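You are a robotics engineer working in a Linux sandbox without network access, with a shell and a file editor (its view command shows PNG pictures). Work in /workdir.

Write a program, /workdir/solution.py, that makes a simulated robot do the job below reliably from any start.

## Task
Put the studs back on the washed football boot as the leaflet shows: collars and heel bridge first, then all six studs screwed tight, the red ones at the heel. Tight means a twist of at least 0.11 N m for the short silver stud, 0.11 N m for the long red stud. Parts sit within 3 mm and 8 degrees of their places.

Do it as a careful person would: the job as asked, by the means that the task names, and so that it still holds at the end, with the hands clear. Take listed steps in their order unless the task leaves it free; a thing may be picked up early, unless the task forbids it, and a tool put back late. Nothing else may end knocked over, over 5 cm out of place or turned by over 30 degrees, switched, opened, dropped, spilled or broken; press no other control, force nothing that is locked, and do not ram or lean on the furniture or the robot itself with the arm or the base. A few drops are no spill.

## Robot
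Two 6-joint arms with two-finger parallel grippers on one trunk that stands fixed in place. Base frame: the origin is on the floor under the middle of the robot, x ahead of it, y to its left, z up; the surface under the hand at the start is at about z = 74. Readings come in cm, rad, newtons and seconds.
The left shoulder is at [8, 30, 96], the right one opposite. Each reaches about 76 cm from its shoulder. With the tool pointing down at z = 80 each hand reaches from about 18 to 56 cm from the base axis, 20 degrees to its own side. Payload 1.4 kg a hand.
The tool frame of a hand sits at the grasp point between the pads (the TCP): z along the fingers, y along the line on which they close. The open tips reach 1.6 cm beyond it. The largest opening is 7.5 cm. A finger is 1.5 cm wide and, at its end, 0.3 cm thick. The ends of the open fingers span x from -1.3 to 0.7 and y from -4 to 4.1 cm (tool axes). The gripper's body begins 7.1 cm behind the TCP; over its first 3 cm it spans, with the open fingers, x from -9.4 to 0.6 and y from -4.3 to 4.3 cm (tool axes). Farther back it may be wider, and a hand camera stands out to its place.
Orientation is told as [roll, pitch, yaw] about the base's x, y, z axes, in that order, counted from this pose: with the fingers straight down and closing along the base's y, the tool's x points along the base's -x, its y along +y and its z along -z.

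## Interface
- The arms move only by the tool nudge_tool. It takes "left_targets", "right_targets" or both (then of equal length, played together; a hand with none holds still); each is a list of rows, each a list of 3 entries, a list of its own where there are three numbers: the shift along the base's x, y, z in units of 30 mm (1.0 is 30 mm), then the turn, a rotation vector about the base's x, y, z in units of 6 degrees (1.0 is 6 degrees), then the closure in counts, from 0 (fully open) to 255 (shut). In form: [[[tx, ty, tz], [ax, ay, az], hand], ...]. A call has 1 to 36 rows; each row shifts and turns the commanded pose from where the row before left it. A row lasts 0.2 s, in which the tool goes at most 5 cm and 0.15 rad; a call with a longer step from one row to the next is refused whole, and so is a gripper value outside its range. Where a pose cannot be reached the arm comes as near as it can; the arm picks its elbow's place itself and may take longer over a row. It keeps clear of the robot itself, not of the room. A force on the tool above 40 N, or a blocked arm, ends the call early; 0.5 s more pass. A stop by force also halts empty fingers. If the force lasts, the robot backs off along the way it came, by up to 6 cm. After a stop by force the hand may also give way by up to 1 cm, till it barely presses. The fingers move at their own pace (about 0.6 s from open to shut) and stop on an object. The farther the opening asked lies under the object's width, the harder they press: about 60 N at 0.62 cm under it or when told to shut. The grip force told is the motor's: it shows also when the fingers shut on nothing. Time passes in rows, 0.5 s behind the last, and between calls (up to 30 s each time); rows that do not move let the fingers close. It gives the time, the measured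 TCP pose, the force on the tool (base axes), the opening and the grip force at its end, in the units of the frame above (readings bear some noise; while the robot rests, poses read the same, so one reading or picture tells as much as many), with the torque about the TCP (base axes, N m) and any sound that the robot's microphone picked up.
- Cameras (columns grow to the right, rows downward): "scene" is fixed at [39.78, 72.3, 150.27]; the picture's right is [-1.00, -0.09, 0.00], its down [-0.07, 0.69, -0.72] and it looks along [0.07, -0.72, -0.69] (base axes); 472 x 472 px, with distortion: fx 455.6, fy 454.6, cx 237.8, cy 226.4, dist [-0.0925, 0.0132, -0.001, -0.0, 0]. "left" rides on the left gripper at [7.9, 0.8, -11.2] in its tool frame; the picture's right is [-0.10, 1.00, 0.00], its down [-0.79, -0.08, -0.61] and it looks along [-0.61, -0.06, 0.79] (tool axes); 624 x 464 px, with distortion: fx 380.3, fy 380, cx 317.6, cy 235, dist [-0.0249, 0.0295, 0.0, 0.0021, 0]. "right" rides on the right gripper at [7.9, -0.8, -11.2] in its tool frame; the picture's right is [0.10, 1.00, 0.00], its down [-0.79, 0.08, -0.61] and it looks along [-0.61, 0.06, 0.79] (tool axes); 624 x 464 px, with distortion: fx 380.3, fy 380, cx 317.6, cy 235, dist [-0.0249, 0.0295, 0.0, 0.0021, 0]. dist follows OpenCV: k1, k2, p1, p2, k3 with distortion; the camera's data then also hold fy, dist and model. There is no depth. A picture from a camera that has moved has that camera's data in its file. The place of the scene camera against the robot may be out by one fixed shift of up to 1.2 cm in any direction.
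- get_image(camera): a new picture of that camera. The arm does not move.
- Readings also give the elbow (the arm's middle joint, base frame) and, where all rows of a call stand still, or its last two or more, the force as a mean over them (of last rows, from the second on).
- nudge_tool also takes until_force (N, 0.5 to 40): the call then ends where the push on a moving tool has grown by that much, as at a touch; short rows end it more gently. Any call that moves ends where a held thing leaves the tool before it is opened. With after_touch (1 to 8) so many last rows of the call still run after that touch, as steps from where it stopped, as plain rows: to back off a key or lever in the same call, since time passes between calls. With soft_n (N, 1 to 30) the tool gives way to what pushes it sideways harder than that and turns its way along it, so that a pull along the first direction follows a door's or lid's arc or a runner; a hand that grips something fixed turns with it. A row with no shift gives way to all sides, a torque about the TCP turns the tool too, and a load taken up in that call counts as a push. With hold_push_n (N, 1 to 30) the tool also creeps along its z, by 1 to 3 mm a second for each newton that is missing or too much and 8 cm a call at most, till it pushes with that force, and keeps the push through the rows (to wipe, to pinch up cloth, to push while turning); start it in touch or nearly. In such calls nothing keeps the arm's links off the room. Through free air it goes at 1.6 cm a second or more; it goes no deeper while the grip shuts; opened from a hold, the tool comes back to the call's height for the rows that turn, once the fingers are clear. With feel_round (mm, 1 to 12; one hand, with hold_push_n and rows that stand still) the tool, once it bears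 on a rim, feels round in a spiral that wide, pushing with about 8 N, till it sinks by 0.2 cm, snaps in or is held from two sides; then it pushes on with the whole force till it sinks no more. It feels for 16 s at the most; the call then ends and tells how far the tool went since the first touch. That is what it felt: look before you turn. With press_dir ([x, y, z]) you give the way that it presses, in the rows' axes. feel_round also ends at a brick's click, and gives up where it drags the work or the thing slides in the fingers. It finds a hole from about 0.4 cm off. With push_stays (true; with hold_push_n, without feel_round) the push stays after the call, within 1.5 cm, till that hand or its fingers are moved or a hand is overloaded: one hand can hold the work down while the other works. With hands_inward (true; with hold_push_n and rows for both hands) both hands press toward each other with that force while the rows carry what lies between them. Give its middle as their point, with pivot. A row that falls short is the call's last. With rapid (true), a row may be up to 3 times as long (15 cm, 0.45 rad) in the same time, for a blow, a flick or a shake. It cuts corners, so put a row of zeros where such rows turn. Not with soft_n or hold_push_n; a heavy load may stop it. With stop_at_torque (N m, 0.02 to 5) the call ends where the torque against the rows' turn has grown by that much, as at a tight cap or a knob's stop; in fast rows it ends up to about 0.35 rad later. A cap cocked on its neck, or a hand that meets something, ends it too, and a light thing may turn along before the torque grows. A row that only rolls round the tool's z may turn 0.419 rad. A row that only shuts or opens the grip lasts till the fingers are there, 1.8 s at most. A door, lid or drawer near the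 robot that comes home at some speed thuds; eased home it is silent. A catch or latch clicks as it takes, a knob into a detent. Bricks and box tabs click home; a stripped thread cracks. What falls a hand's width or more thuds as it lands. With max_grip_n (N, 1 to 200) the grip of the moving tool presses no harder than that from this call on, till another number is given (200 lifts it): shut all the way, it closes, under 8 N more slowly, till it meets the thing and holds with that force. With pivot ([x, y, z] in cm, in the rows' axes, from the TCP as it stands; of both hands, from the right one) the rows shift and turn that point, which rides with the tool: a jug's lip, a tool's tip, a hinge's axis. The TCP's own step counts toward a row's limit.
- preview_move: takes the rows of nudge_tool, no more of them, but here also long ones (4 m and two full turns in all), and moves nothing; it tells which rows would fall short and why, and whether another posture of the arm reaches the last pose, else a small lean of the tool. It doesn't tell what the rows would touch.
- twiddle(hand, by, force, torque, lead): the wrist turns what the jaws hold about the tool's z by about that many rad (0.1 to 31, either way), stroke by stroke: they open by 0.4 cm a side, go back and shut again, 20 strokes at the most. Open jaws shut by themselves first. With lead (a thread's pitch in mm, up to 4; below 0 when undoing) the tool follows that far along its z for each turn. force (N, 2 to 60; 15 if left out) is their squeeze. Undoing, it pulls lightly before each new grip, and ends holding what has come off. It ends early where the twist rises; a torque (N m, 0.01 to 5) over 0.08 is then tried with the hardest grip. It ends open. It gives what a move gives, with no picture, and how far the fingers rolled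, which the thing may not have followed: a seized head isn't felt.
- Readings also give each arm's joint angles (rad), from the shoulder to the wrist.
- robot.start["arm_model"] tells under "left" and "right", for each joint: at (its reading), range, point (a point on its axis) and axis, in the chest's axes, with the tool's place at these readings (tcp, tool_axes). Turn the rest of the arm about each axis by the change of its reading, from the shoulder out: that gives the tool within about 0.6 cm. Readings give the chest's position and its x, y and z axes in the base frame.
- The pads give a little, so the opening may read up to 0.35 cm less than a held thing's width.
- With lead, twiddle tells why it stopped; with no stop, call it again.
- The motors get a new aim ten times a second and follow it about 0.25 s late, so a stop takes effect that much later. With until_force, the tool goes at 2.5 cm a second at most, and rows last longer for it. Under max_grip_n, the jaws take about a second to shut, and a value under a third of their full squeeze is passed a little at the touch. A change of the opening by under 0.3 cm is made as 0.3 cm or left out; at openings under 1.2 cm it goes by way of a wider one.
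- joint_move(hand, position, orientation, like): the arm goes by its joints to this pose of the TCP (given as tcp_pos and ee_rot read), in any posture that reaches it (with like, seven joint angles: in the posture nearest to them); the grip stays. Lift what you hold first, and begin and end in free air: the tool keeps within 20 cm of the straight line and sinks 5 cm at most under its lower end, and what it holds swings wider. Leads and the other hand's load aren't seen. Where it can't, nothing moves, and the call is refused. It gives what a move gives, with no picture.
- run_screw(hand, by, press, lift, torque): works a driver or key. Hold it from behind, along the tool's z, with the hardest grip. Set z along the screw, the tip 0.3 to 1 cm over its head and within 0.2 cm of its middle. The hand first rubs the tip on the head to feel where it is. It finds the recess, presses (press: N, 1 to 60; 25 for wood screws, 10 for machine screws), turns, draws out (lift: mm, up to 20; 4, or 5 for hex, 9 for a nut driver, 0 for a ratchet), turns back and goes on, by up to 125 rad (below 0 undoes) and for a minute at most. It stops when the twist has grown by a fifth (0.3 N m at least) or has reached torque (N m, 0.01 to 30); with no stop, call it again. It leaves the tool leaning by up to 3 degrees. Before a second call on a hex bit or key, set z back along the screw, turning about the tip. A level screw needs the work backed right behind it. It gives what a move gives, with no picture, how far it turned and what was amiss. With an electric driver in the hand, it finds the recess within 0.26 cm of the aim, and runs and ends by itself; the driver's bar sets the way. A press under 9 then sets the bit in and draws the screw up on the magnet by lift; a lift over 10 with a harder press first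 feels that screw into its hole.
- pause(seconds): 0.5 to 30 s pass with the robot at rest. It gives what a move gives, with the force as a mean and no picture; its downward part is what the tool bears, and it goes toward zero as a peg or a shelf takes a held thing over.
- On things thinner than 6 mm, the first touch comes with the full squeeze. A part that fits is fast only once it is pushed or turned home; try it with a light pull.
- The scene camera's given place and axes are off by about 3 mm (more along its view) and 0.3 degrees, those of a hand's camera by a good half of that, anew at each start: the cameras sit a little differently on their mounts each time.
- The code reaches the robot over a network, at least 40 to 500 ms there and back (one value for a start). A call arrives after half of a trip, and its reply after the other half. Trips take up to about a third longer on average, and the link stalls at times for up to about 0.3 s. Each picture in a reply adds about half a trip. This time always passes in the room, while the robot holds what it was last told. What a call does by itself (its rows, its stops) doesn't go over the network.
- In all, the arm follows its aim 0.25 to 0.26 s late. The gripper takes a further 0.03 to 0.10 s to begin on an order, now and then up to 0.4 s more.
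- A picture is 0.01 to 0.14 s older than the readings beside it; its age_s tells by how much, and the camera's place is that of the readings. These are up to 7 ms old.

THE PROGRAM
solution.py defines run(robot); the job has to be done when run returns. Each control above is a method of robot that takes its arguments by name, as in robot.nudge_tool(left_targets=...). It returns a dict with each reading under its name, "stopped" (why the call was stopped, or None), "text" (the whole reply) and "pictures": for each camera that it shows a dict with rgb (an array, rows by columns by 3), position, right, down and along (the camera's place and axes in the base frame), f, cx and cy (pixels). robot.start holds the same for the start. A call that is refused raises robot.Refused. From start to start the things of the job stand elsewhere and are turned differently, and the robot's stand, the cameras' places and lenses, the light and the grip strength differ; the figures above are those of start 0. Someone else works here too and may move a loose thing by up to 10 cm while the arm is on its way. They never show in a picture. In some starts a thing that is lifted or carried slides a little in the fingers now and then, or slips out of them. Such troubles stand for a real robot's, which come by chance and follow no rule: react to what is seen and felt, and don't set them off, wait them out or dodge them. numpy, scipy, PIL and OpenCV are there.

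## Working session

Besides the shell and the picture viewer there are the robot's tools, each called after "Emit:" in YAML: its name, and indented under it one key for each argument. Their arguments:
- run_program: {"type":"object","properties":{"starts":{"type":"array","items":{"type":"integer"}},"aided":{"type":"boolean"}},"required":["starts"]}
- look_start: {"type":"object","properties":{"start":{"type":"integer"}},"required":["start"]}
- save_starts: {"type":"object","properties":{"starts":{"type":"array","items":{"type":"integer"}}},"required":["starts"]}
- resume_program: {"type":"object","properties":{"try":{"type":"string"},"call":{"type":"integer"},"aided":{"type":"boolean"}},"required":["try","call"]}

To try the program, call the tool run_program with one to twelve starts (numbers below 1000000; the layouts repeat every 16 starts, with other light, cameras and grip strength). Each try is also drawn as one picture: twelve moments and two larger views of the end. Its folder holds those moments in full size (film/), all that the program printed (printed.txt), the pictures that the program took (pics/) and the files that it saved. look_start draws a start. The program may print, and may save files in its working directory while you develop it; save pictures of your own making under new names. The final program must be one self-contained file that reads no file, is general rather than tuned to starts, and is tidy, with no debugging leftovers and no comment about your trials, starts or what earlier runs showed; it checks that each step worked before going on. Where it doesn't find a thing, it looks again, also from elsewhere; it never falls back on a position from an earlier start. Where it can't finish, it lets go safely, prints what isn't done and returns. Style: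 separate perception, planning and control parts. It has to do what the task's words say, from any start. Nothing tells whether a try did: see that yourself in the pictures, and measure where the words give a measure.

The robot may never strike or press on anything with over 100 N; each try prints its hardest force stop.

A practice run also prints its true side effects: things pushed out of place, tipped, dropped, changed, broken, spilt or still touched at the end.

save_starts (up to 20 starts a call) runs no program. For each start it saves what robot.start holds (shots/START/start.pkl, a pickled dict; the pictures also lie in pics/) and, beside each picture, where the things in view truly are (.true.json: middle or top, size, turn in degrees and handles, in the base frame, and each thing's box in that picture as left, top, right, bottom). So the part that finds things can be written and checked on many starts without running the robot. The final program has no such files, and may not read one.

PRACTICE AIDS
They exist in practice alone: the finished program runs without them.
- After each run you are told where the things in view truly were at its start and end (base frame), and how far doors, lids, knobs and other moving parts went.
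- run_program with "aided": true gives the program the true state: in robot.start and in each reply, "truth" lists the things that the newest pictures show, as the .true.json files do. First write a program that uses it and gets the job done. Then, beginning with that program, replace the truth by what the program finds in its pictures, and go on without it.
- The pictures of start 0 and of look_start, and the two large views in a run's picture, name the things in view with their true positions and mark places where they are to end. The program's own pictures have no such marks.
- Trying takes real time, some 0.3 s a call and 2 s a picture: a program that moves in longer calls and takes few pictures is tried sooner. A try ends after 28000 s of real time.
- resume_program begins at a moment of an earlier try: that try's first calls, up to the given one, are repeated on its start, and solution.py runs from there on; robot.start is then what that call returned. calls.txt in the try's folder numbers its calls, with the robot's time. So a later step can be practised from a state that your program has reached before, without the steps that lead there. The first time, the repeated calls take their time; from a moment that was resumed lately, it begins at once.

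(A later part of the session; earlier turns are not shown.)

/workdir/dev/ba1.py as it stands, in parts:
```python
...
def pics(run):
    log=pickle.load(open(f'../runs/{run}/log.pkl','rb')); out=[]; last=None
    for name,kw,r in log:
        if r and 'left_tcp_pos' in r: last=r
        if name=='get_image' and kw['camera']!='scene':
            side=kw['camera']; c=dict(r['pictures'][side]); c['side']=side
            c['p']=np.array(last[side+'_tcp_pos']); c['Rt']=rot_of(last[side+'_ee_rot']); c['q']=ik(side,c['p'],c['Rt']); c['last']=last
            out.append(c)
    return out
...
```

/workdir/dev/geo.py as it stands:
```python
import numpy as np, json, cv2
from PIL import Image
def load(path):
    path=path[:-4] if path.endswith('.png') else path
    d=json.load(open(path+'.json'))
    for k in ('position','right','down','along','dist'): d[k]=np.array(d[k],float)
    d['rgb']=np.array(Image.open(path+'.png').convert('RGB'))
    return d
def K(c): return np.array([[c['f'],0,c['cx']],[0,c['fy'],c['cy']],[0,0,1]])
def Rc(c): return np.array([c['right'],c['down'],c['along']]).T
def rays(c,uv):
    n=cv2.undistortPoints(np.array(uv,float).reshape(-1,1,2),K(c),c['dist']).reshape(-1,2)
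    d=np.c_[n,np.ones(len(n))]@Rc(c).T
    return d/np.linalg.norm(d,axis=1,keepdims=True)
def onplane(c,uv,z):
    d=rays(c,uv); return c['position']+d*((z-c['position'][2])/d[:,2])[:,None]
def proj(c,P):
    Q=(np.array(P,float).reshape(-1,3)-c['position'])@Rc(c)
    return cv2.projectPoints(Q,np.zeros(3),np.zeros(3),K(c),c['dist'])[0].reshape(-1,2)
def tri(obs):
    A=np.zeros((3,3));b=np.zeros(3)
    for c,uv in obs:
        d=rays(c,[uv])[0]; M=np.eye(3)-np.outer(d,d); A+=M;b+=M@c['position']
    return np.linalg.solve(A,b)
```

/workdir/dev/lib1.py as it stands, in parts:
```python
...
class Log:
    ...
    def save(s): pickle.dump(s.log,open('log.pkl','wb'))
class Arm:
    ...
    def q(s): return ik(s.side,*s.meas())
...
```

```bash
mkdir -p /workdir/src && cd /workdir/src && cat > a_geometry.py <<'EOF'
import itertools

import cv2
import numpy as np
from scipy import ndimage
from scipy.spatial import ConvexHull

# =============================================================================
# Geometry and kinematics (cm, rad)
# =============================================================================

UP = np.array([0.0, 0.0, 1.0])
DEG = np.pi / 180
SIDES = ("left", "right")
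TOOL_DOWN = np.diag([-1.0, 1.0, -1.0])


def rot_x(a):
    c, s = np.cos(a), np.sin(a)
    return np.array([[1, 0, 0], [0, c, -s], [0, s, c]])


def rot_y(a):
    c, s = np.cos(a), np.sin(a)
    return np.array([[c, 0, s], [0, 1, 0], [-s, 0, c]])


def rot_z(a):
    c, s = np.cos(a), np.sin(a)
    return np.array([[c, -s, 0], [s, c, 0], [0, 0, 1]])


def rot_exp(vector):
    return cv2.Rodrigues(np.asarray(vector, float))[0]


def rot_log(R):
    w = np.array([R[2, 1] - R[1, 2], R[0, 2] - R[2, 0], R[1, 0] - R[0, 1]]) / 2
    sine, cosine = np.linalg.norm(w), (np.trace(R) - 1) / 2
    if sine < 1e-6 and cosine < 0:
        return cv2.Rodrigues(R)[0].ravel()
    return w * np.arctan2(sine, cosine) / max(sine, 1e-12)


def wrap(angle, period=2 * np.pi):
    return (angle + period / 2) % period - period / 2


def heading(angle):
    return np.array([np.cos(angle), np.sin(angle), 0.0])


def bearing(vector):
    return np.arctan2(vector[1], vector[0])


def level_gap(a, b):
    return np.hypot(a[0] - b[0], a[1] - b[1])


class Pose:
    """A rigid placement: position p and rotation R."""

    def __init__(self, p=(0, 0, 0), R=None):
        self.p = np.array(p, float)
        self.R = np.eye(3) if R is None else R

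    def __matmul__(self, other):
        return Pose(self.p + self.R @ other.p, self.R @ other.R)

    def inverse(self):
        return Pose(-self.R.T @ self.p, self.R.T)

    def apply(self, points):
        return np.asarray(points, float) @ self.R.T + self.p

    def local(self, points):
        return (np.asarray(points, float) - self.p) @ self.R

    def shifted(self, shift):
        return Pose(self.p + shift, self.R)

    def turned(self, R, about):
        return Pose(about + R @ (self.p - about), R @ self.R)

    def twisted(self, twist):
        return Pose(self.p + twist[:3], rot_exp(twist[3:]) @ self.R)

    def twist_to(self, other):
        return np.r_[other.p - self.p, rot_log(other.R @ self.R.T)]


def tool_rotation(yaw, tilt, roll=0.0):
    """Fingers tilted forward from straight down, toward the bearing yaw."""
    return rot_z(yaw) @ rot_y(-tilt) @ rot_z(roll) @ TOOL_DOWN


class Kinematics:
    """Closed-form model of one arm: swing, shoulder, elbow, wrist pitch, wrist yaw, roll."""

    SHOULDER_OUT, UPPER_ARM, WRIST_LINK = 2.0, 26.4, 7.4
    FOREARM = np.array([24.5, 0.0, 6.0])
    FLANGE = np.array([[0.0, 0, 1], [0, 1, 0], [-1, 0, 0]])
    WRIST_TO_TCP = np.array([4.4, 0.0, 16.635])
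    LOW = np.array([-2.5, -1.5, 0.36, -1.51, -1.51, -2.03])
    HIGH = np.array([2.5, 2.03, 3.0, 1.51, 1.51, 2.03])

    def __init__(self, side):
        self.base = np.array([6.0, 30.0 if side == "left" else -30.0, 96.0])

    def chain(self, q):
        """The tool's pose, and a point on each joint's axis with that axis."""
        R = rot_z(q[0])
        shoulder, across = self.base + R[:, 0] * self.SHOULDER_OUT, R[:, 1]
        R = R @ rot_y(q[1])
        elbow = shoulder + R[:, 2] * self.UPPER_ARM
        R = R @ rot_y(q[2] - np.pi / 2)
        wrist = elbow + R @ self.FOREARM
        R = R @ rot_y(q[3])
        hand, yaw_axis = wrist + R[:, 0] * self.WRIST_LINK, R[:, 2]
        R = R @ rot_z(q[4]) @ rot_x(q[5]) @ self.FLANGE
        points = np.array([self.base, shoulder, elbow, wrist, hand, hand])
        axes = np.array([UP, across, across, across, yaw_axis, R[:, 2]])
        return Pose(hand + R @ self.WRIST_TO_TCP, R), points, axes

    def forward(self, q):
        return self.chain(q)[0]

    def solve(self, pose):
        """Joint angles for a pose; beyond reach, those of the stretched arm."""
        hand = pose.p - pose.R @ self.WRIST_TO_TCP - self.base
        swing = bearing(hand)
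        M = rot_z(-swing) @ pose.R @ self.FLANGE.T
        pitch = np.arctan2(-M[2, 0], M[0, 0])
        out = np.hypot(*hand[:2]) - self.SHOULDER_OUT - self.WRIST_LINK * np.cos(pitch)
        rise = hand[2] + self.WRIST_LINK * np.sin(pitch)
        a, b = self.UPPER_ARM, np.linalg.norm(self.FOREARM)
        bend = np.arccos(np.clip((out**2 + rise**2 - a * a - b * b) / (2 * a * b), -1, 1))
        shoulder = np.arctan2(out, rise) - np.arctan2(b * np.sin(bend), a + b * np.cos(bend))
        elbow = bend + np.arctan2(self.FOREARM[2], self.FOREARM[0])
        return np.array([swing, shoulder, elbow, pitch - shoulder - elbow + np.pi / 2,
                         np.arcsin(np.clip(M[1, 0], -1, 1)), np.arctan2(-M[1, 2], M[1, 1])])

    def margin(self, q):
        """How far the nearest joint is from its end; below zero where out of reach."""
        return min(np.min(q - self.LOW), np.min(self.HIGH - q))

    def error_basis(self, q):
        """Tool twists for joint offsets, a skewed gripper mount and sag, in units of their spread."""
        tool, points, axes = self.chain(q)
        joints = np.c_[np.cross(axes, tool.p - points), axes].T
        mount = np.kron(np.eye(2), tool.R)
        weight_at = points[5] + 7 * tool.R[:, 2]
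        load = np.sum(axes * np.cross(weight_at - points, -UP), axis=1) / 30
        return np.c_[joints * [0.02, 0.015, 0.02, 0.04, 0.04, 0.04],
                     mount * [0.5, 0.5, 0.5, 0.04, 0.04, 0.04],
                     (joints * load)[:, 1:5] * [0.015, 0.02, 0.04, 0.04],
                     np.eye(6) * [0.3, 0.3, 0.3, 0.006, 0.006, 0.006]]


ARMS = {side: Kinematics(side) for side in SIDES}
EOF
cat > /workdir/dev/tips.py <<'EOF'
import sys; sys.path.insert(0,'../src')
from a_geometry import *
import pickle,glob
from geo import proj
from PIL import Image
np.set_printoptions(precision=2,suppress=True,linewidth=170)
ims=[]
for st in (0,1,2,3,4,6,7,8):
    s=pickle.load(open(f'../shots/{st}/start.pkl','rb'))
    for side in SIDES:
        c=s['pictures'][side]; r=s[side+'_ee_rot']; T=Pose(s[side+'_tcp_pos'],rot_z(r[2])@rot_y(r[1])@rot_x(r[0])@TOOL_DOWN)
        for sg in (-1,1):
            P=np.array([[.62,3.75,1.6],[-.37,3.75,1.6],[.62,4.05,1.6],[-.37,4.05,1.6]])*[1,sg,1]
            U=proj(c,T.apply(P)); u0=np.round(U[0]).astype(int)-[20,12]
            im=cv2.resize(c['rgb'][u0[1]:u0[1]+40,u0[0]:u0[0]+40],None,fx=6,fy=6,interpolation=cv2.INTER_CUBIC)
            for u in U: cv2.circle(im,tuple(np.round((u-u0+.5)*6-.5).astype(int)),2,(255,0,0),-1)
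            ims.append(im)
Image.fromarray(np.vstack([np.hstack(ims[i:i+8]) for i in range(0,32,8)])).save('../pics/m.png')
EOF
cd /workdir/dev; python3 tips.py
```

```text
(no output)
```

View /workdir/pics/m.png

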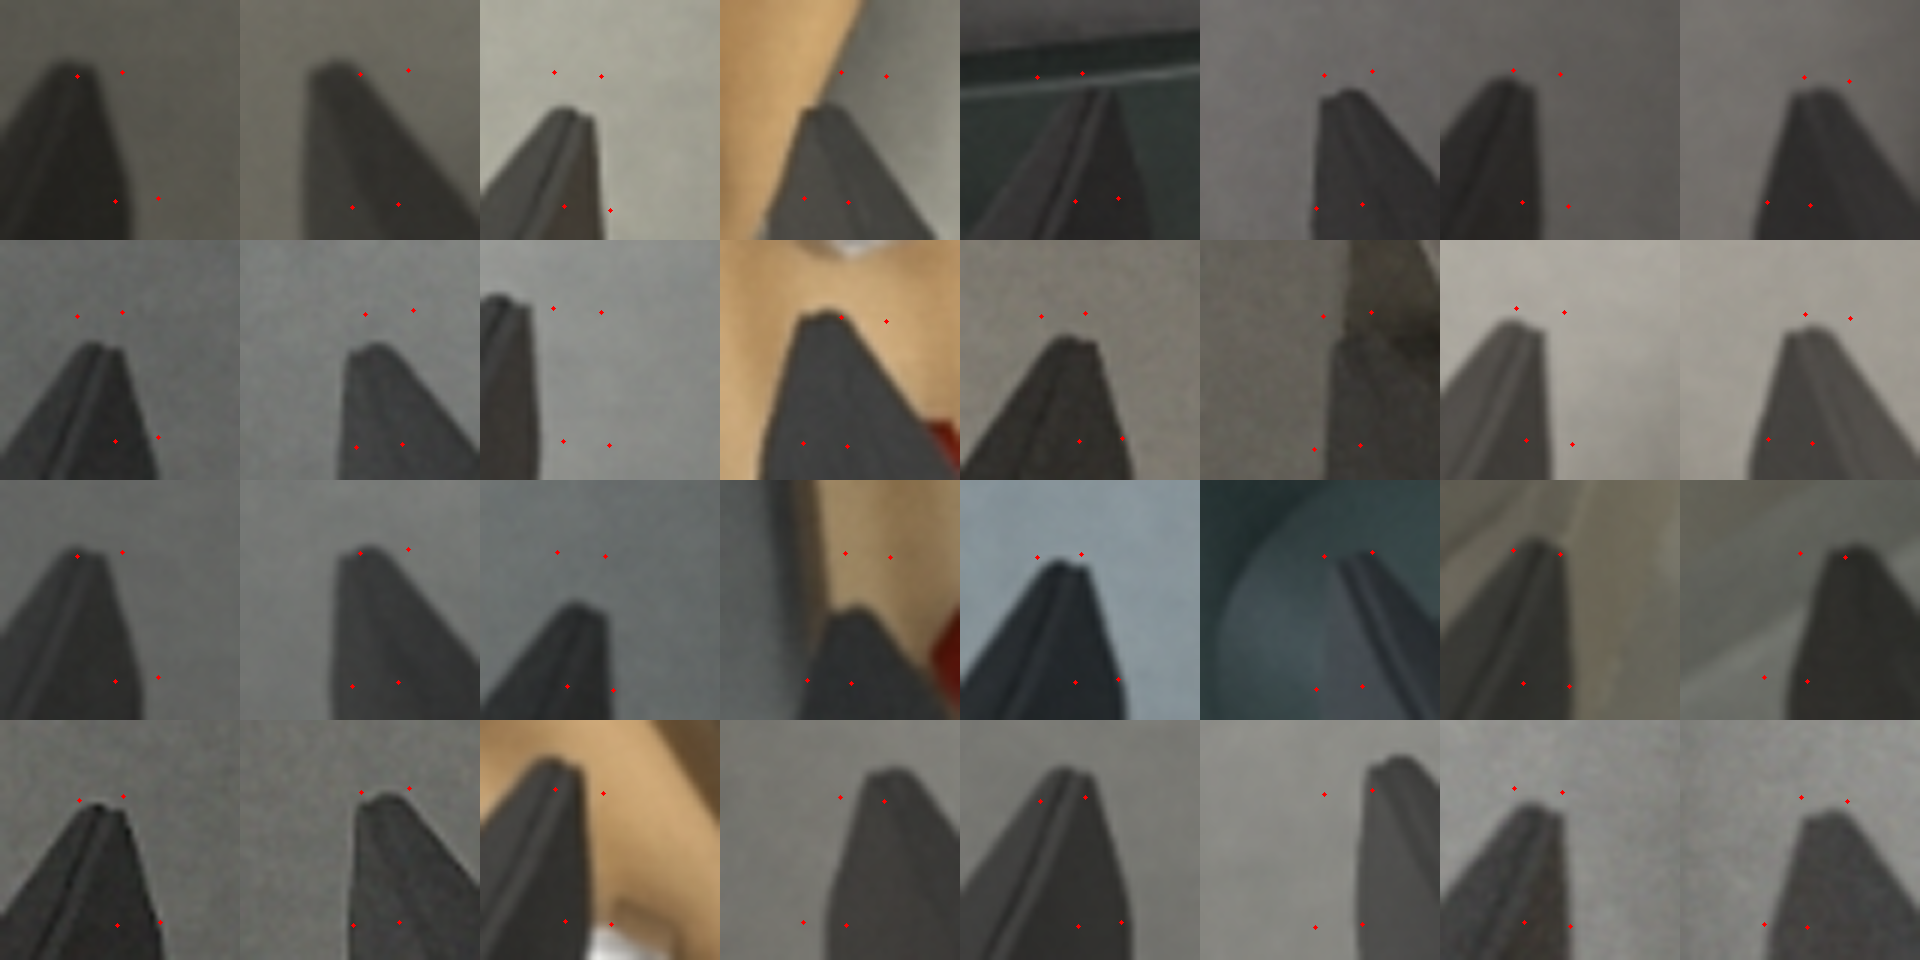

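```bash
cd /workdir/src && cat > b_models.py <<'EOF'

# =============================================================================
# Shapes of the things and of the hand
# =============================================================================

TABLE_Z = 74.0
SEAT_HEIGHT = 15.9              # the pads on the sole, above the table
COLLAR_HEIGHT = 1.0
BLOCK_HEIGHT = 2.0
SHANK_LENGTH = 1.1
HEX_HEIGHT = 0.8
SOCKETS = np.array([[2.0, 0, 0], [-2.0, 0, 0], [3.1, -12.8, 0], [-3.1, -12.8, 0],
                    [2.2, -18.8, 0], [-2.2, -18.8, 0]])
HEEL, FOREFOOT = (0, 1), (2, 3, 4, 5)
BLOCK_HOLES = np.array([[x, y, BLOCK_HEIGHT] for x in (-4.5, 0, 4.5) for y in (2.3, -2.3)])
TIP = np.array([0.6, 0.0, 1.56])   # the fingers' lowest corner when tilted, in tool axes


def lathe(*profile, sides=32, at=(0, 0)):
    """Points of a body of revolution, from (radius, height) pairs."""
    angles = np.arange(sides) * 2 * np.pi / sides
    return np.vstack([np.c_[at[0] + r * np.cos(angles), at[1] + r * np.sin(angles), np.full(sides, z)]
                      for r, z in profile])


def box(xs, ys, zs):
    return np.array(list(itertools.product(xs, ys, zs)), float)


class Shape:
    """A union of convex pieces; hue names the colour by which its outline is told."""

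    def __init__(self, hue, *pieces):
        self.hue, self.pieces = hue, pieces
        self.faces = [np.unique(ConvexHull(piece).equations.round(4), axis=0) for piece in pieces]
        points = np.vstack(pieces)
        self.middle = (points.min(0) + points.max(0)) / 2
        self.radius = np.linalg.norm(points - self.middle, axis=1).max()

    def blocks(self, eye, points, grow, skip=None):
        """Which of the points are hidden from the eye (both in the shape's own frame)."""
        hidden = np.zeros(len(points), bool)
        for k, faces in enumerate(self.faces):
            start = faces[:, :3] @ eye + faces[:, 3] - grow
            slope = (points - eye) @ faces[:, :3].T
            t = -start / np.where(np.abs(slope) < 1e-9, 1e-9, slope)
            enter = np.where(slope < 0, t, 0).max(axis=1)
            leave = np.where(slope >= 0, t, 1).min(axis=1)
            hidden |= (enter < leave) if skip is None else (enter < leave) & (skip != k)
        return hidden

    def distance(self, points):
        """A lower bound on each point's distance from the shape."""
        return np.min([(points @ f[:, :3].T + f[:, 3]).max(axis=1) for f in self.faces], axis=0)


def finger_pieces(sign, width):
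    tip = np.vstack([box((-0.37, 0.6), (0, 0.22), (1.56,)), box((-1.4, 0.6), (0, 0.55), (0.5,))])
    blade = np.vstack([box((-1.4, 0.6), (0, 0.55), (0.5,)), box((-4.2, 0.6), (0, 1.7), (-2.5,)),
                       box((-8.5, 0.6), (0, 2.6), (-5.6, -6.8))])
    return [(piece + [0, width / 2, 0]) * [1, sign, 1] for piece in (tip, blade)]


def gripper_shape(width):
    body = box((-9.4, 0.6), (-5.0, 5.0), (-5.5, -10.0))
    return Shape("dark", body, *finger_pieces(1, width), *finger_pieces(-1, width))


COLLAR_PROFILE = ((1.0, 0), (1.05, 0.06), (1.05, 0.83), (0.87, COLLAR_HEIGHT))
HEX = lathe((0.808, 0), (0.808, HEX_HEIGHT), sides=6)
BOSS = Shape("yellow", lathe((0.46, 0), (0.46, 0.4), (0.36, 0.5)))
COLLAR = Shape("yellow", lathe(*COLLAR_PROFILE))
BRIDGE = Shape("white", lathe(*COLLAR_PROFILE, at=(2, 0)), lathe(*COLLAR_PROFILE, at=(-2, 0)),
               box((-2, 2), (-0.6, 0.6), (0, 0.85)))
RED_HEAD = Shape("red", HEX, lathe((0.68, HEX_HEIGHT), (0.45, 1.6), (0.25, 1.7)))
BLOCK = Shape("wood", np.vstack([lathe((0.4, 0), (0.4, BLOCK_HEIGHT), sides=12, at=(x, y))
                                 for x in (-6.1, 6.1) for y in (-3.8, 3.8)]))
EOF
cat > c_vision.py <<'EOF'

# =============================================================================
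# Perception: pictures
# =============================================================================

class Picture:
    """One picture with its lens, and colour maps made from it on demand."""

    def __init__(self, data):
        self.focal = np.array([data["f"], data.get("fy", data["f"])], float)
        self.centre = np.array([data["cx"], data["cy"]], float)
        self.dist = np.array(data.get("dist", np.zeros(5)), float)
        u, _, v = np.linalg.svd(np.array([data["right"], data["down"], data["along"]], float).T)
        self.told = Pose(data["position"], u @ v)
        rgb = np.asarray(data["rgb"], np.float32)[..., :3]
        self.size = np.array(rgb.shape[1::-1])
        grey = rgb.mean(axis=2)
        mid = (grey > 45) & (grey < 215)
        cast = np.median(rgb[mid] / grey[mid, None], axis=0) if mid.any() else np.ones(3, np.float32)
        self.rgb = cv2.GaussianBlur(rgb / cast, (0, 0), 0.6)
        self.grey = self.rgb.mean(axis=2)
        self.maps = {}

    def project(self, camera, points):
        """Pixels of world points; those behind or far beside the camera land far outside."""
        q = camera.local(np.atleast_2d(points))
        xy = q[:, :2] / np.maximum(q[:, 2:], 1e-3)
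        xy[q[:, 2] < 0.5] = 9.0
        x, y = np.clip(xy, -1.5, 1.5).T
        k1, k2, p1, p2, k3 = self.dist
        rr = np.minimum(x * x + y * y, 2.0)
        gain = 1 + rr * (k1 + rr * (k2 + rr * k3))
        bent = xy * gain[:, None] + np.c_[2 * p1 * x * y + p2 * (rr + 2 * x * x),
                                          p1 * (rr + 2 * y * y) + 2 * p2 * x * y]
        return bent * self.focal + self.centre

    def pixel_rate(self, camera, points):
        """Change of each point's pixel with its world position (n x 2 x 3)."""
        here = self.project(camera, points)
        return np.stack([(self.project(camera, points + step) - here) / 1e-3
                         for step in 1e-3 * np.eye(3)], axis=2)

    def rays(self, camera, pixels):
        lens = np.array([[self.focal[0], 0, self.centre[0]], [0, self.focal[1], self.centre[1]], [0, 0, 1]])
        xy = cv2.undistortPoints(np.array(pixels, float).reshape(-1, 1, 2), lens, self.dist).reshape(-1, 2)
        rays = np.c_[xy, np.ones(len(xy))] @ camera.R.T
        return rays / np.linalg.norm(rays, axis=1, keepdims=True)

    def on_level(self, camera, pixels, z):
        rays = self.rays(camera, pixels)
        return camera.p + rays * ((z - camera.p[2]) / np.minimum(rays[:, 2:], -1e-3))

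    def contains(self, pixels, border=4):
        return np.all((pixels >= border) & (pixels < self.size - border), axis=1)

    def colour(self, hue):
        """(membership from 0 to 1, a linear strength for placing edges) of a hue."""
        if hue not in self.maps:
            r, g, b = np.moveaxis(self.rgb, 2, 0)
            if hue == "yellow":
                strength, share = g - b, ((g - b) / (g + 20) - 0.2) / 0.22
            elif hue == "red":
                strength, share = r - 1.3 * g, ((r - g) / (r + 20) - 0.3) / 0.2
            elif hue == "wood":
                strength, share = r - b, ((r - b) / (r + 20) - 0.12) / 0.18
            elif hue == "white":
                strength, share = self.grey, np.log(self.grey + 20) / 0.3
            else:
                strength, share = -self.grey, -np.log(self.grey + 20) / 0.3
            self.maps[hue] = (share if hue in ("white", "dark") else np.clip(share, 0, 1), strength)
        return self.maps[hue]


def sample(image, pixels):
    flat = np.asarray(pixels, float).reshape(-1, 2)
    values = ndimage.map_coordinates(image, flat.T[::-1], order=1, mode="nearest")
    return values.reshape(np.shape(pixels)[:-1])


class Outline:
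    """Points along the visible silhouette of a shape, with their pixels and outward normals."""

    def __init__(self, picture, camera, shape, pose, covers=(), count=36):
        points, normals, owners = [np.zeros((0, 3))], [np.zeros((0, 2))], [np.zeros(0)]
        for k, piece in enumerate(shape.pieces):
            if camera.local(pose.apply(piece))[:, 2].min() < 1.5:
                continue
            pixels = picture.project(camera, pose.apply(piece))
            ring = cv2.convexHull(pixels.astype(np.float32), returnPoints=False).ravel()
            after = np.roll(ring, -1)
            edges = pixels[after] - pixels[ring]
            lengths = np.linalg.norm(edges, axis=1) + 1e-9
            ends = np.cumsum(lengths)
            n = int(np.clip(ends[-1] / 2.5, 12, count))
            along = (np.arange(n) + 0.5) / n * ends[-1]
            i = np.searchsorted(ends, along)
            part = 1 - (ends[i] - along) / lengths[i]
            points.append(piece[ring[i]] + part[:, None] * (piece[after[i]] - piece[ring[i]]))
            normals.append(edges[i, ::-1] * [1, -1] / lengths[i, None])
            owners.append(np.full(n, k))
        self.points, self.normals, owners = np.vstack(points), np.vstack(normals), np.concatenate(owners)
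        eye = pose.local(camera.p)
        self.keep(~shape.blocks(eye, eye + 1.5 * (self.points - eye), 0.04, skip=owners))
        self.whole = max(len(self.points), 1)
        world = pose.apply(self.points)
        seen = picture.contains(picture.project(camera, world), 6)
        for cover, place in covers:
            seen &= ~cover.blocks(place.local(camera.p), place.local(world), 0.05)
        self.keep(seen)
        self.pixels = picture.project(camera, pose.apply(self.points))

    def keep(self, chosen):
        self.points, self.normals = self.points[chosen], self.normals[chosen]
        if hasattr(self, "pixels"):
            self.pixels = self.pixels[chosen]

    def best_shift(self, picture, hue, reach):
        """The shift in the picture at which the outline fits best, and a score up to 1."""
        reach = int(reach)
        pad = reach + 4
        share = np.pad(picture.colour(hue)[0], pad, mode="edge")
        total = np.zeros((2 * reach + 1,) * 2, np.float32)
        for pixel, normal in zip(self.pixels, self.normals):
            (u, v), (a, b) = (np.rint(pixel + side * normal).astype(int) + pad - reach for side in (-1.5, 2.5))
            total += np.clip(share[v:v + len(total), u:u + len(total)]
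                             - share[b:b + len(total), a:a + len(total)], -0.5, 1)
        total = cv2.GaussianBlur(total, (0, 0), 1.0) / len(self.pixels)
        v, u = np.unravel_index(total.argmax(), total.shape)
        return np.array([u, v], float) - reach, float(total[v, u])

    def edges(self, picture, hue, reach):
        """How far out along each normal the true edge lies, and which edges are clear."""
        steps = np.arange(-reach - 3, reach + 3.01, 0.5)
        aside = self.normals[:, ::-1] * [1, -1]
        lines = self.pixels[:, None] + steps[:, None] * self.normals[:, None]
        share, strength = (np.mean([sample(image, lines + k * aside[:, None]) for k in (-1, 0, 1)], axis=0)
                           for image in picture.colour(hue))
        drop = np.minimum(ndimage.correlate1d(share, [0.25] * 4 + [0] + [-0.25] * 4, axis=1), 1.0)
        rough = np.argmax(np.where(np.abs(steps) <= reach, drop - 0.03 * np.abs(steps), -9), axis=1)
        near = np.abs(steps - steps[rough, None] + 0.25) <= 2.3
        fall = np.maximum(-np.gradient(strength, axis=1), 0) * near
        fall = np.maximum(fall - 0.5 * fall.max(axis=1, keepdims=True), 0) + 1e-9 * near
        return fall @ steps / fall.sum(axis=1), drop[np.arange(len(rough)), rough] > 0.35
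EOF
cat > /workdir/dev/common.py <<'EOF'
import sys,pickle,glob,time,json,os
from PIL import Image
import numpy as np
np.set_printoptions(precision=2,suppress=True,linewidth=170)
SRC='\n'.join(open(f).read() for f in sorted(glob.glob('/workdir/src/[a-y]_*.py')))
open('/tmp/whole.py','w').write(SRC)
exec(compile(SRC,'/tmp/whole.py','exec'))
def reading_pose(r,side):
    a=r[side+'_ee_rot']; return Pose(r[side+'_tcp_pos'],rot_z(a[2])@rot_y(a[1])@rot_x(a[0])@TOOL_DOWN)
def start(st): return pickle.load(open(f'/workdir/shots/{st}/start.pkl','rb'))
def logpics(run):
    log=pickle.load(open(glob.glob(f'/workdir/runs/{run}*/log.pkl')[0],'rb')); out=[]; last=None;n=-1
    for name,kw,r in log:
        if r is not None: n+=1
        if r and 'left_tcp_pos' in r: last=r
        if name=='get_image': out.append((kw['camera'],r['pictures'][kw['camera']],last,n))
    return out
def grid(ims,cols,out='/workdir/pics/m.png'):
    h=max(i.shape[0] for i in ims);w=max(i.shape[1] for i in ims); rows=(len(ims)+cols-1)//cols
    M=np.zeros((rows*h,cols*w,3),np.uint8)
    for k,i in enumerate(ims): M[k//cols*h:k//cols*h+i.shape[0],k%cols*w:k%cols*w+i.shape[1]]=np.clip(i,0,255)
    Image.fromarray(M).save(out)
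def zoom(rgb,c,half,z,marks=(),flip=True,text=None):
    u0=np.round(c).astype(int)-half
    im=cv2.getRectSubPix(np.ascontiguousarray(rgb),(2*half,2*half),tuple(map(float,u0+half-.5)))
    im=cv2.resize(im,None,fx=z,fy=z,interpolation=cv2.INTER_CUBIC)
    for U,col in marks:
        for u in np.reshape(U,(-1,2)):
            if np.abs(u).max()<5000: cv2.circle(im,tuple(np.round((u-u0+.5)*z-.5).astype(int)),1,col,-1)
    im=np.ascontiguousarray(im[::-1,::-1] if flip else im)
    if text: cv2.putText(im,text,(2,12),cv2.FONT_HERSHEY_SIMPLEX,.45,(0,255,255),1)
    return im
EOF
cd /workdir/dev; cat > tips2.py <<'EOF'
from common import *
from scipy.optimize import least_squares
data=[]
for st in sorted(map(int,os.listdir('../shots'))):
    s=start(st)
    for side in SIDES:
        pic=Picture(s['pictures'][side]); data.append((pic,reading_pose(s,side).inverse()@pic.told,s['pictures'][side]['rgb'],side))
def shape(par,sg):
    x0,x1,t,z,x2,t2,t3=par
    P=np.array([[x0,0,z],[x1,0,z],[x1,t,z],[x0,t,z],[x2,0,.5],[x1,0,.5],[x1,t2,.5],[x2,t3,.5]])
    return Shape('dark',(P+[0,3.75,0])*[1,sg,1])
par=np.array([-.37,.6,.22,1.56,-1.4,.55,.55])
def fit(pic,cam,par):
    off=np.zeros(3); sc=[]; shifts={}
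    for it in range(5):
        H=[];r=[];O=[]
        for sg in (-1,1):
            o=Outline(pic,cam,shape(par,sg),Pose(off),count=70); o.keep((o.points[:,2]>0.75)&(o.points[:,0]>-.5+0*o.points[:,2]))
            rate=pic.pixel_rate(cam,o.points+off)
            if it==0:
                sh,s=o.best_shift(pic,'dark',18); sc.append(s); d=o.normals@sh; ok=np.ones(len(d),bool)
            else: d,ok=o.edges(pic,'dark',3)
            H.append(np.einsum('ni,nij->nj',o.normals,rate)[ok]); r.append(d[ok]); O.append((o,d,ok))
        H=np.vstack(H);r=np.concatenate(r); w=1/(1+(r/1.0)**2) if it>1 else np.ones(len(r))
        off=off+np.linalg.solve((H.T*w)@H+np.eye(3)*10,(H.T*w)@r-10*off)
    return off,sc,r,O
for rep in range(2):
    R=[fit(p,c,par) for p,c,_,_ in data]
    good=[min(r[1])>.5 for r in R]; offs=np.array([r[0] for r in R])
    print(par,sum(good),'mean',offs[good].mean(0),'std',offs[good].std(0),'res',np.median([np.std(r[2]) for r in R]))
    for sd in SIDES: print(sd,offs[np.array(good)&np.array([d[3]==sd for d in data])].mean(0))
    def res(v):
        out=[]
        for (p,c,_,_),r,g in zip(data,R,good):
            if not g: continue
            for sg,(o,d,ok) in zip((-1,1),r[3]):
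                U=p.project(c,shape(np.r_[par[0],v[0],v[1],par[3],par[4],v[2],v[3]],sg).pieces[0]+r[0]); h=cv2.convexHull(U.astype(np.float32))
                out+=[cv2.pointPolygonTest(h,tuple(map(float,u)),True) for u in (o.pixels+d[:,None]*o.normals)[ok]]
        return np.array(out)
    v=least_squares(res,par[[1,2,5,6]],loss='soft_l1',diff_step=1e-2,max_nfev=8).x; par[[1,2,5,6]]=v
print(par)
ims=[]
for (p,c,rgb,_),r in list(zip(data,R))[:20]:
    for o,d,ok in r[3]: ims.append(zoom(rgb,o.pixels.mean(0),20,5,[(o.pixels,(255,0,0)),((o.pixels+d[:,None]*o.normals)[ok],(0,255,0))],text='%.2f'%min(r[1])))
grid(ims,8)
EOF
python3 tips2.py
```

```text
[-0.37  0.6   0.22  1.56 -1.4   0.55  0.55] 66 mean [ 0.04 -0.02 -0.03] std [0.19 0.13 0.17] res 0.48390037600866354
left [0.02 0.01 0.  ]
right [ 0.06 -0.04 -0.06]
[-0.37  0.59  0.28  1.56 -1.4   0.48  0.55] 66 mean [ 0.03 -0.02 -0.03] std [0.19 0.13 0.17] res 0.358613831319685
left [-0.    0.01 -0.  ]
right [ 0.06 -0.04 -0.06]
[-0.37  0.59  0.29  1.56 -1.4   0.48  0.55]
```

View /workdir/pics/m.png

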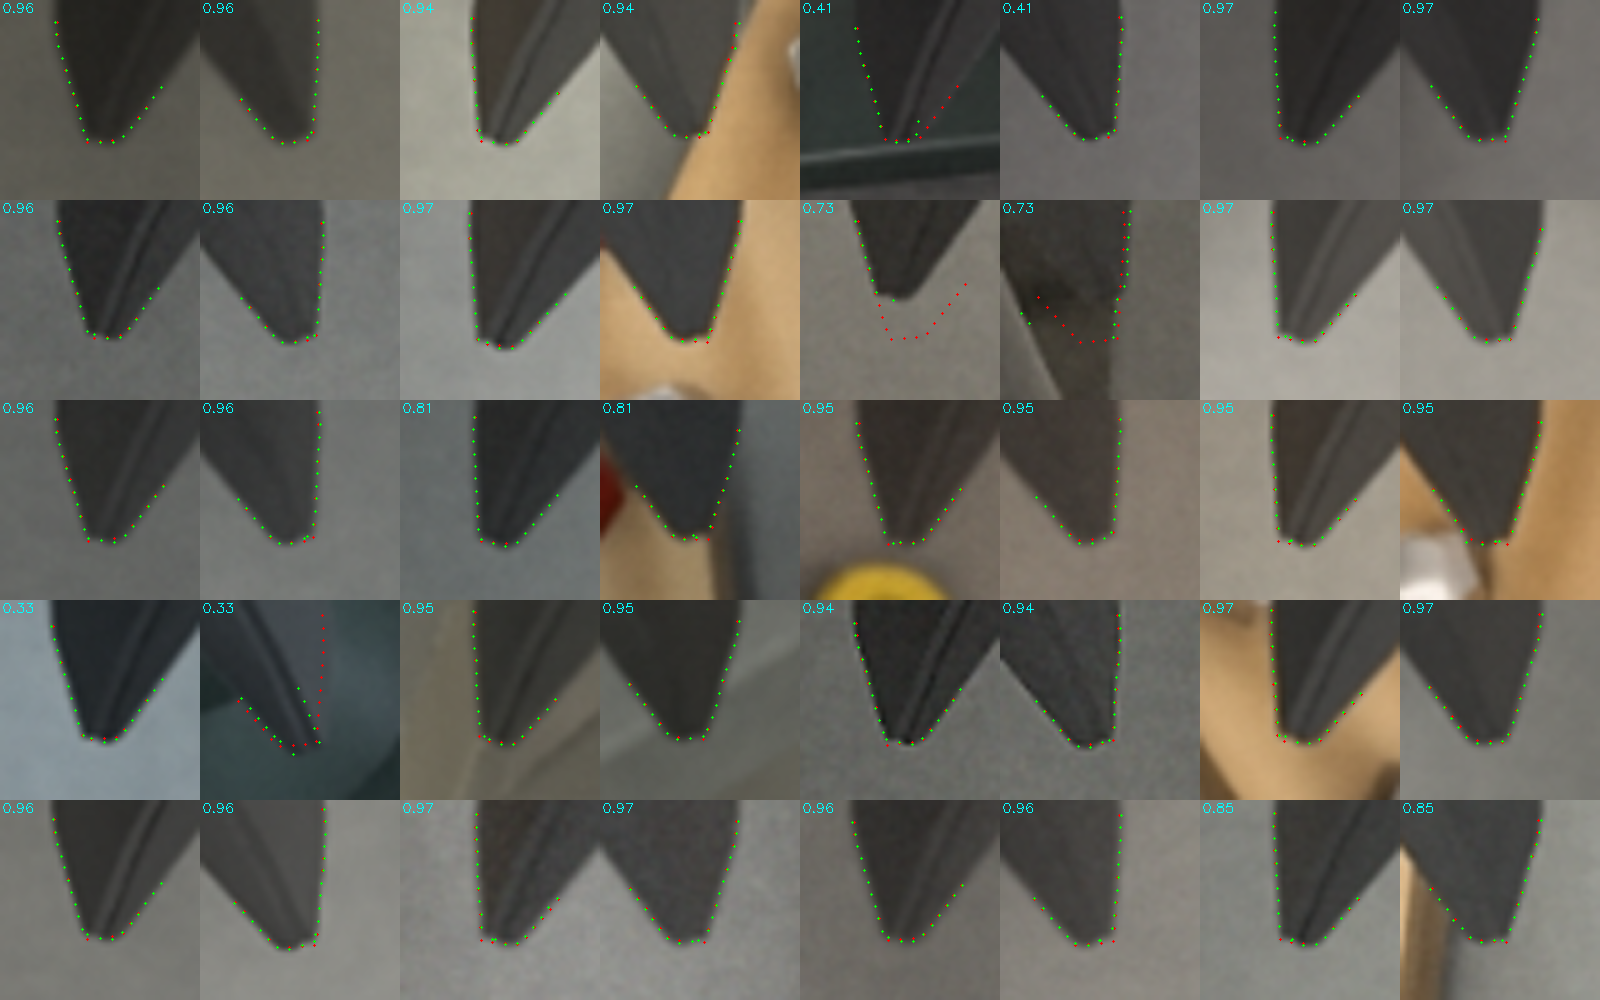

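```bash
cd /workdir; ls; ls src dev runs; cat src/a_geometry.py
```

```text
dev
pics
runs
shots
solution.py
src
start0
dev:
ba1.py
ba2.py
base0.py
common.py
geo.py
kin.py
lib1.py
mont.py
sock0.py
tips.py
tips2.py

runs:
002_start1
003_start2
005_start2
006_start9

src:
a_geometry.py
b_models.py
c_vision.py
import itertools

import cv2
import numpy as np
from scipy import ndimage
from scipy.spatial import ConvexHull

# =============================================================================
# Geometry and kinematics (cm, rad)
# =============================================================================

UP = np.array([0.0, 0.0, 1.0])
DEG = np.pi / 180
SIDES = ("left", "right")
TOOL_DOWN = np.diag([-1.0, 1.0, -1.0])


def rot_x(a):
    c, s = np.cos(a), np.sin(a)
    return np.array([[1, 0, 0], [0, c, -s], [0, s, c]])


def rot_y(a):
    c, s = np.cos(a), np.sin(a)
    return np.array([[c, 0, s], [0, 1, 0], [-s, 0, c]])


def rot_z(a):
    c, s = np.cos(a), np.sin(a)
    return np.array([[c, -s, 0], [s, c, 0], [0, 0, 1]])


def rot_exp(vector):
    return cv2.Rodrigues(np.asarray(vector, float))[0]


def rot_log(R):
    w = np.array([R[2, 1] - R[1, 2], R[0, 2] - R[2, 0], R[1, 0] - R[0, 1]]) / 2
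    sine, cosine = np.linalg.norm(w), (np.trace(R) - 1) / 2
    if sine < 1e-6 and cosine < 0:
        return cv2.Rodrigues(R)[0].ravel()
    return w * np.arctan2(sine, cosine) / max(sine, 1e-12)


def wrap(angle, period=2 * np.pi):
    return (angle + period / 2) % period - period / 2


def heading(angle):
    return np.array([np.cos(angle), np.sin(angle), 0.0])


def bearing(vector):
    return np.arctan2(vector[1], vector[0])


def level_gap(a, b):
    return np.hypot(a[0] - b[0], a[1] - b[1])


class Pose:
    """A rigid placement: position p and rotation R."""

    def __init__(self, p=(0, 0, 0), R=None):
        self.p = np.array(p, float)
        self.R = np.eye(3) if R is None else R

    def __matmul__(self, other):
        return Pose(self.p + self.R @ other.p, self.R @ other.R)

    def inverse(self):
        return Pose(-self.R.T @ self.p, self.R.T)

    def apply(self, points):
        return np.asarray(points, float) @ self.R.T + self.p

    def local(self, points):
        return (np.asarray(points, float) - self.p) @ self.R

    def shifted(self, shift):
        return Pose(self.p + shift, self.R)

    def turned(self, R, about):
        return Pose(about + R @ (self.p - about), R @ self.R)

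    def twisted(self, twist):
        return Pose(self.p + twist[:3], rot_exp(twist[3:]) @ self.R)

    def twist_to(self, other):
        return np.r_[other.p - self.p, rot_log(other.R @ self.R.T)]


def tool_rotation(yaw, tilt, roll=0.0):
    """Fingers tilted forward from straight down, toward the bearing yaw."""
    return rot_z(yaw) @ rot_y(-tilt) @ rot_z(roll) @ TOOL_DOWN


class Kinematics:
    """Closed-form model of one arm: swing, shoulder, elbow, wrist pitch, wrist yaw, roll."""

    SHOULDER_OUT, UPPER_ARM, WRIST_LINK = 2.0, 26.4, 7.4
    FOREARM = np.array([24.5, 0.0, 6.0])
    FLANGE = np.array([[0.0, 0, 1], [0, 1, 0], [-1, 0, 0]])
    WRIST_TO_TCP = np.array([4.4, 0.0, 16.635])
    LOW = np.array([-2.5, -1.5, 0.36, -1.51, -1.51, -2.03])
    HIGH = np.array([2.5, 2.03, 3.0, 1.51, 1.51, 2.03])

    def __init__(self, side):
        self.base = np.array([6.0, 30.0 if side == "left" else -30.0, 96.0])

    def chain(self, q):
        """The tool's pose, and a point on each joint's axis with that axis."""
        R = rot_z(q[0])
        shoulder, across = self.base + R[:, 0] * self.SHOULDER_OUT, R[:, 1]
        R = R @ rot_y(q[1])
        elbow = shoulder + R[:, 2] * self.UPPER_ARM
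        R = R @ rot_y(q[2] - np.pi / 2)
        wrist = elbow + R @ self.FOREARM
        R = R @ rot_y(q[3])
        hand, yaw_axis = wrist + R[:, 0] * self.WRIST_LINK, R[:, 2]
        R = R @ rot_z(q[4]) @ rot_x(q[5]) @ self.FLANGE
        points = np.array([self.base, shoulder, elbow, wrist, hand, hand])
        axes = np.array([UP, across, across, across, yaw_axis, R[:, 2]])
        return Pose(hand + R @ self.WRIST_TO_TCP, R), points, axes

    def forward(self, q):
        return self.chain(q)[0]

    def solve(self, pose):
        """Joint angles for a pose; beyond reach, those of the stretched arm."""
        hand = pose.p - pose.R @ self.WRIST_TO_TCP - self.base
        swing = bearing(hand)
        M = rot_z(-swing) @ pose.R @ self.FLANGE.T
        pitch = np.arctan2(-M[2, 0], M[0, 0])
        out = np.hypot(*hand[:2]) - self.SHOULDER_OUT - self.WRIST_LINK * np.cos(pitch)
        rise = hand[2] + self.WRIST_LINK * np.sin(pitch)
        a, b = self.UPPER_ARM, np.linalg.norm(self.FOREARM)
        bend = np.arccos(np.clip((out**2 + rise**2 - a * a - b * b) / (2 * a * b), -1, 1))
        shoulder = np.arctan2(out, rise) - np.arctan2(b * np.sin(bend), a + b * np.cos(bend))
        elbow = bend + np.arctan2(self.FOREARM[2], self.FOREARM[0])
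        return np.array([swing, shoulder, elbow, pitch - shoulder - elbow + np.pi / 2,
                         np.arcsin(np.clip(M[1, 0], -1, 1)), np.arctan2(-M[1, 2], M[1, 1])])

    def margin(self, q):
        """How far the nearest joint is from its end; below zero where out of reach."""
        return min(np.min(q - self.LOW), np.min(self.HIGH - q))

    def error_basis(self, q):
        """Tool twists for joint offsets, a skewed gripper mount and sag, in units of their spread."""
        tool, points, axes = self.chain(q)
        joints = np.c_[np.cross(axes, tool.p - points), axes].T
        mount = np.kron(np.eye(2), tool.R)
        weight_at = points[5] + 7 * tool.R[:, 2]
        load = np.sum(axes * np.cross(weight_at - points, -UP), axis=1) / 30
        return np.c_[joints * [0.02, 0.015, 0.02, 0.04, 0.04, 0.04],
                     mount * [0.5, 0.5, 0.5, 0.04, 0.04, 0.04],
                     (joints * load)[:, 1:5] * [0.015, 0.02, 0.04, 0.04],
                     np.eye(6) * [0.3, 0.3, 0.3, 0.006, 0.006, 0.006]]


ARMS = {side: Kinematics(side) for side in SIDES}
```

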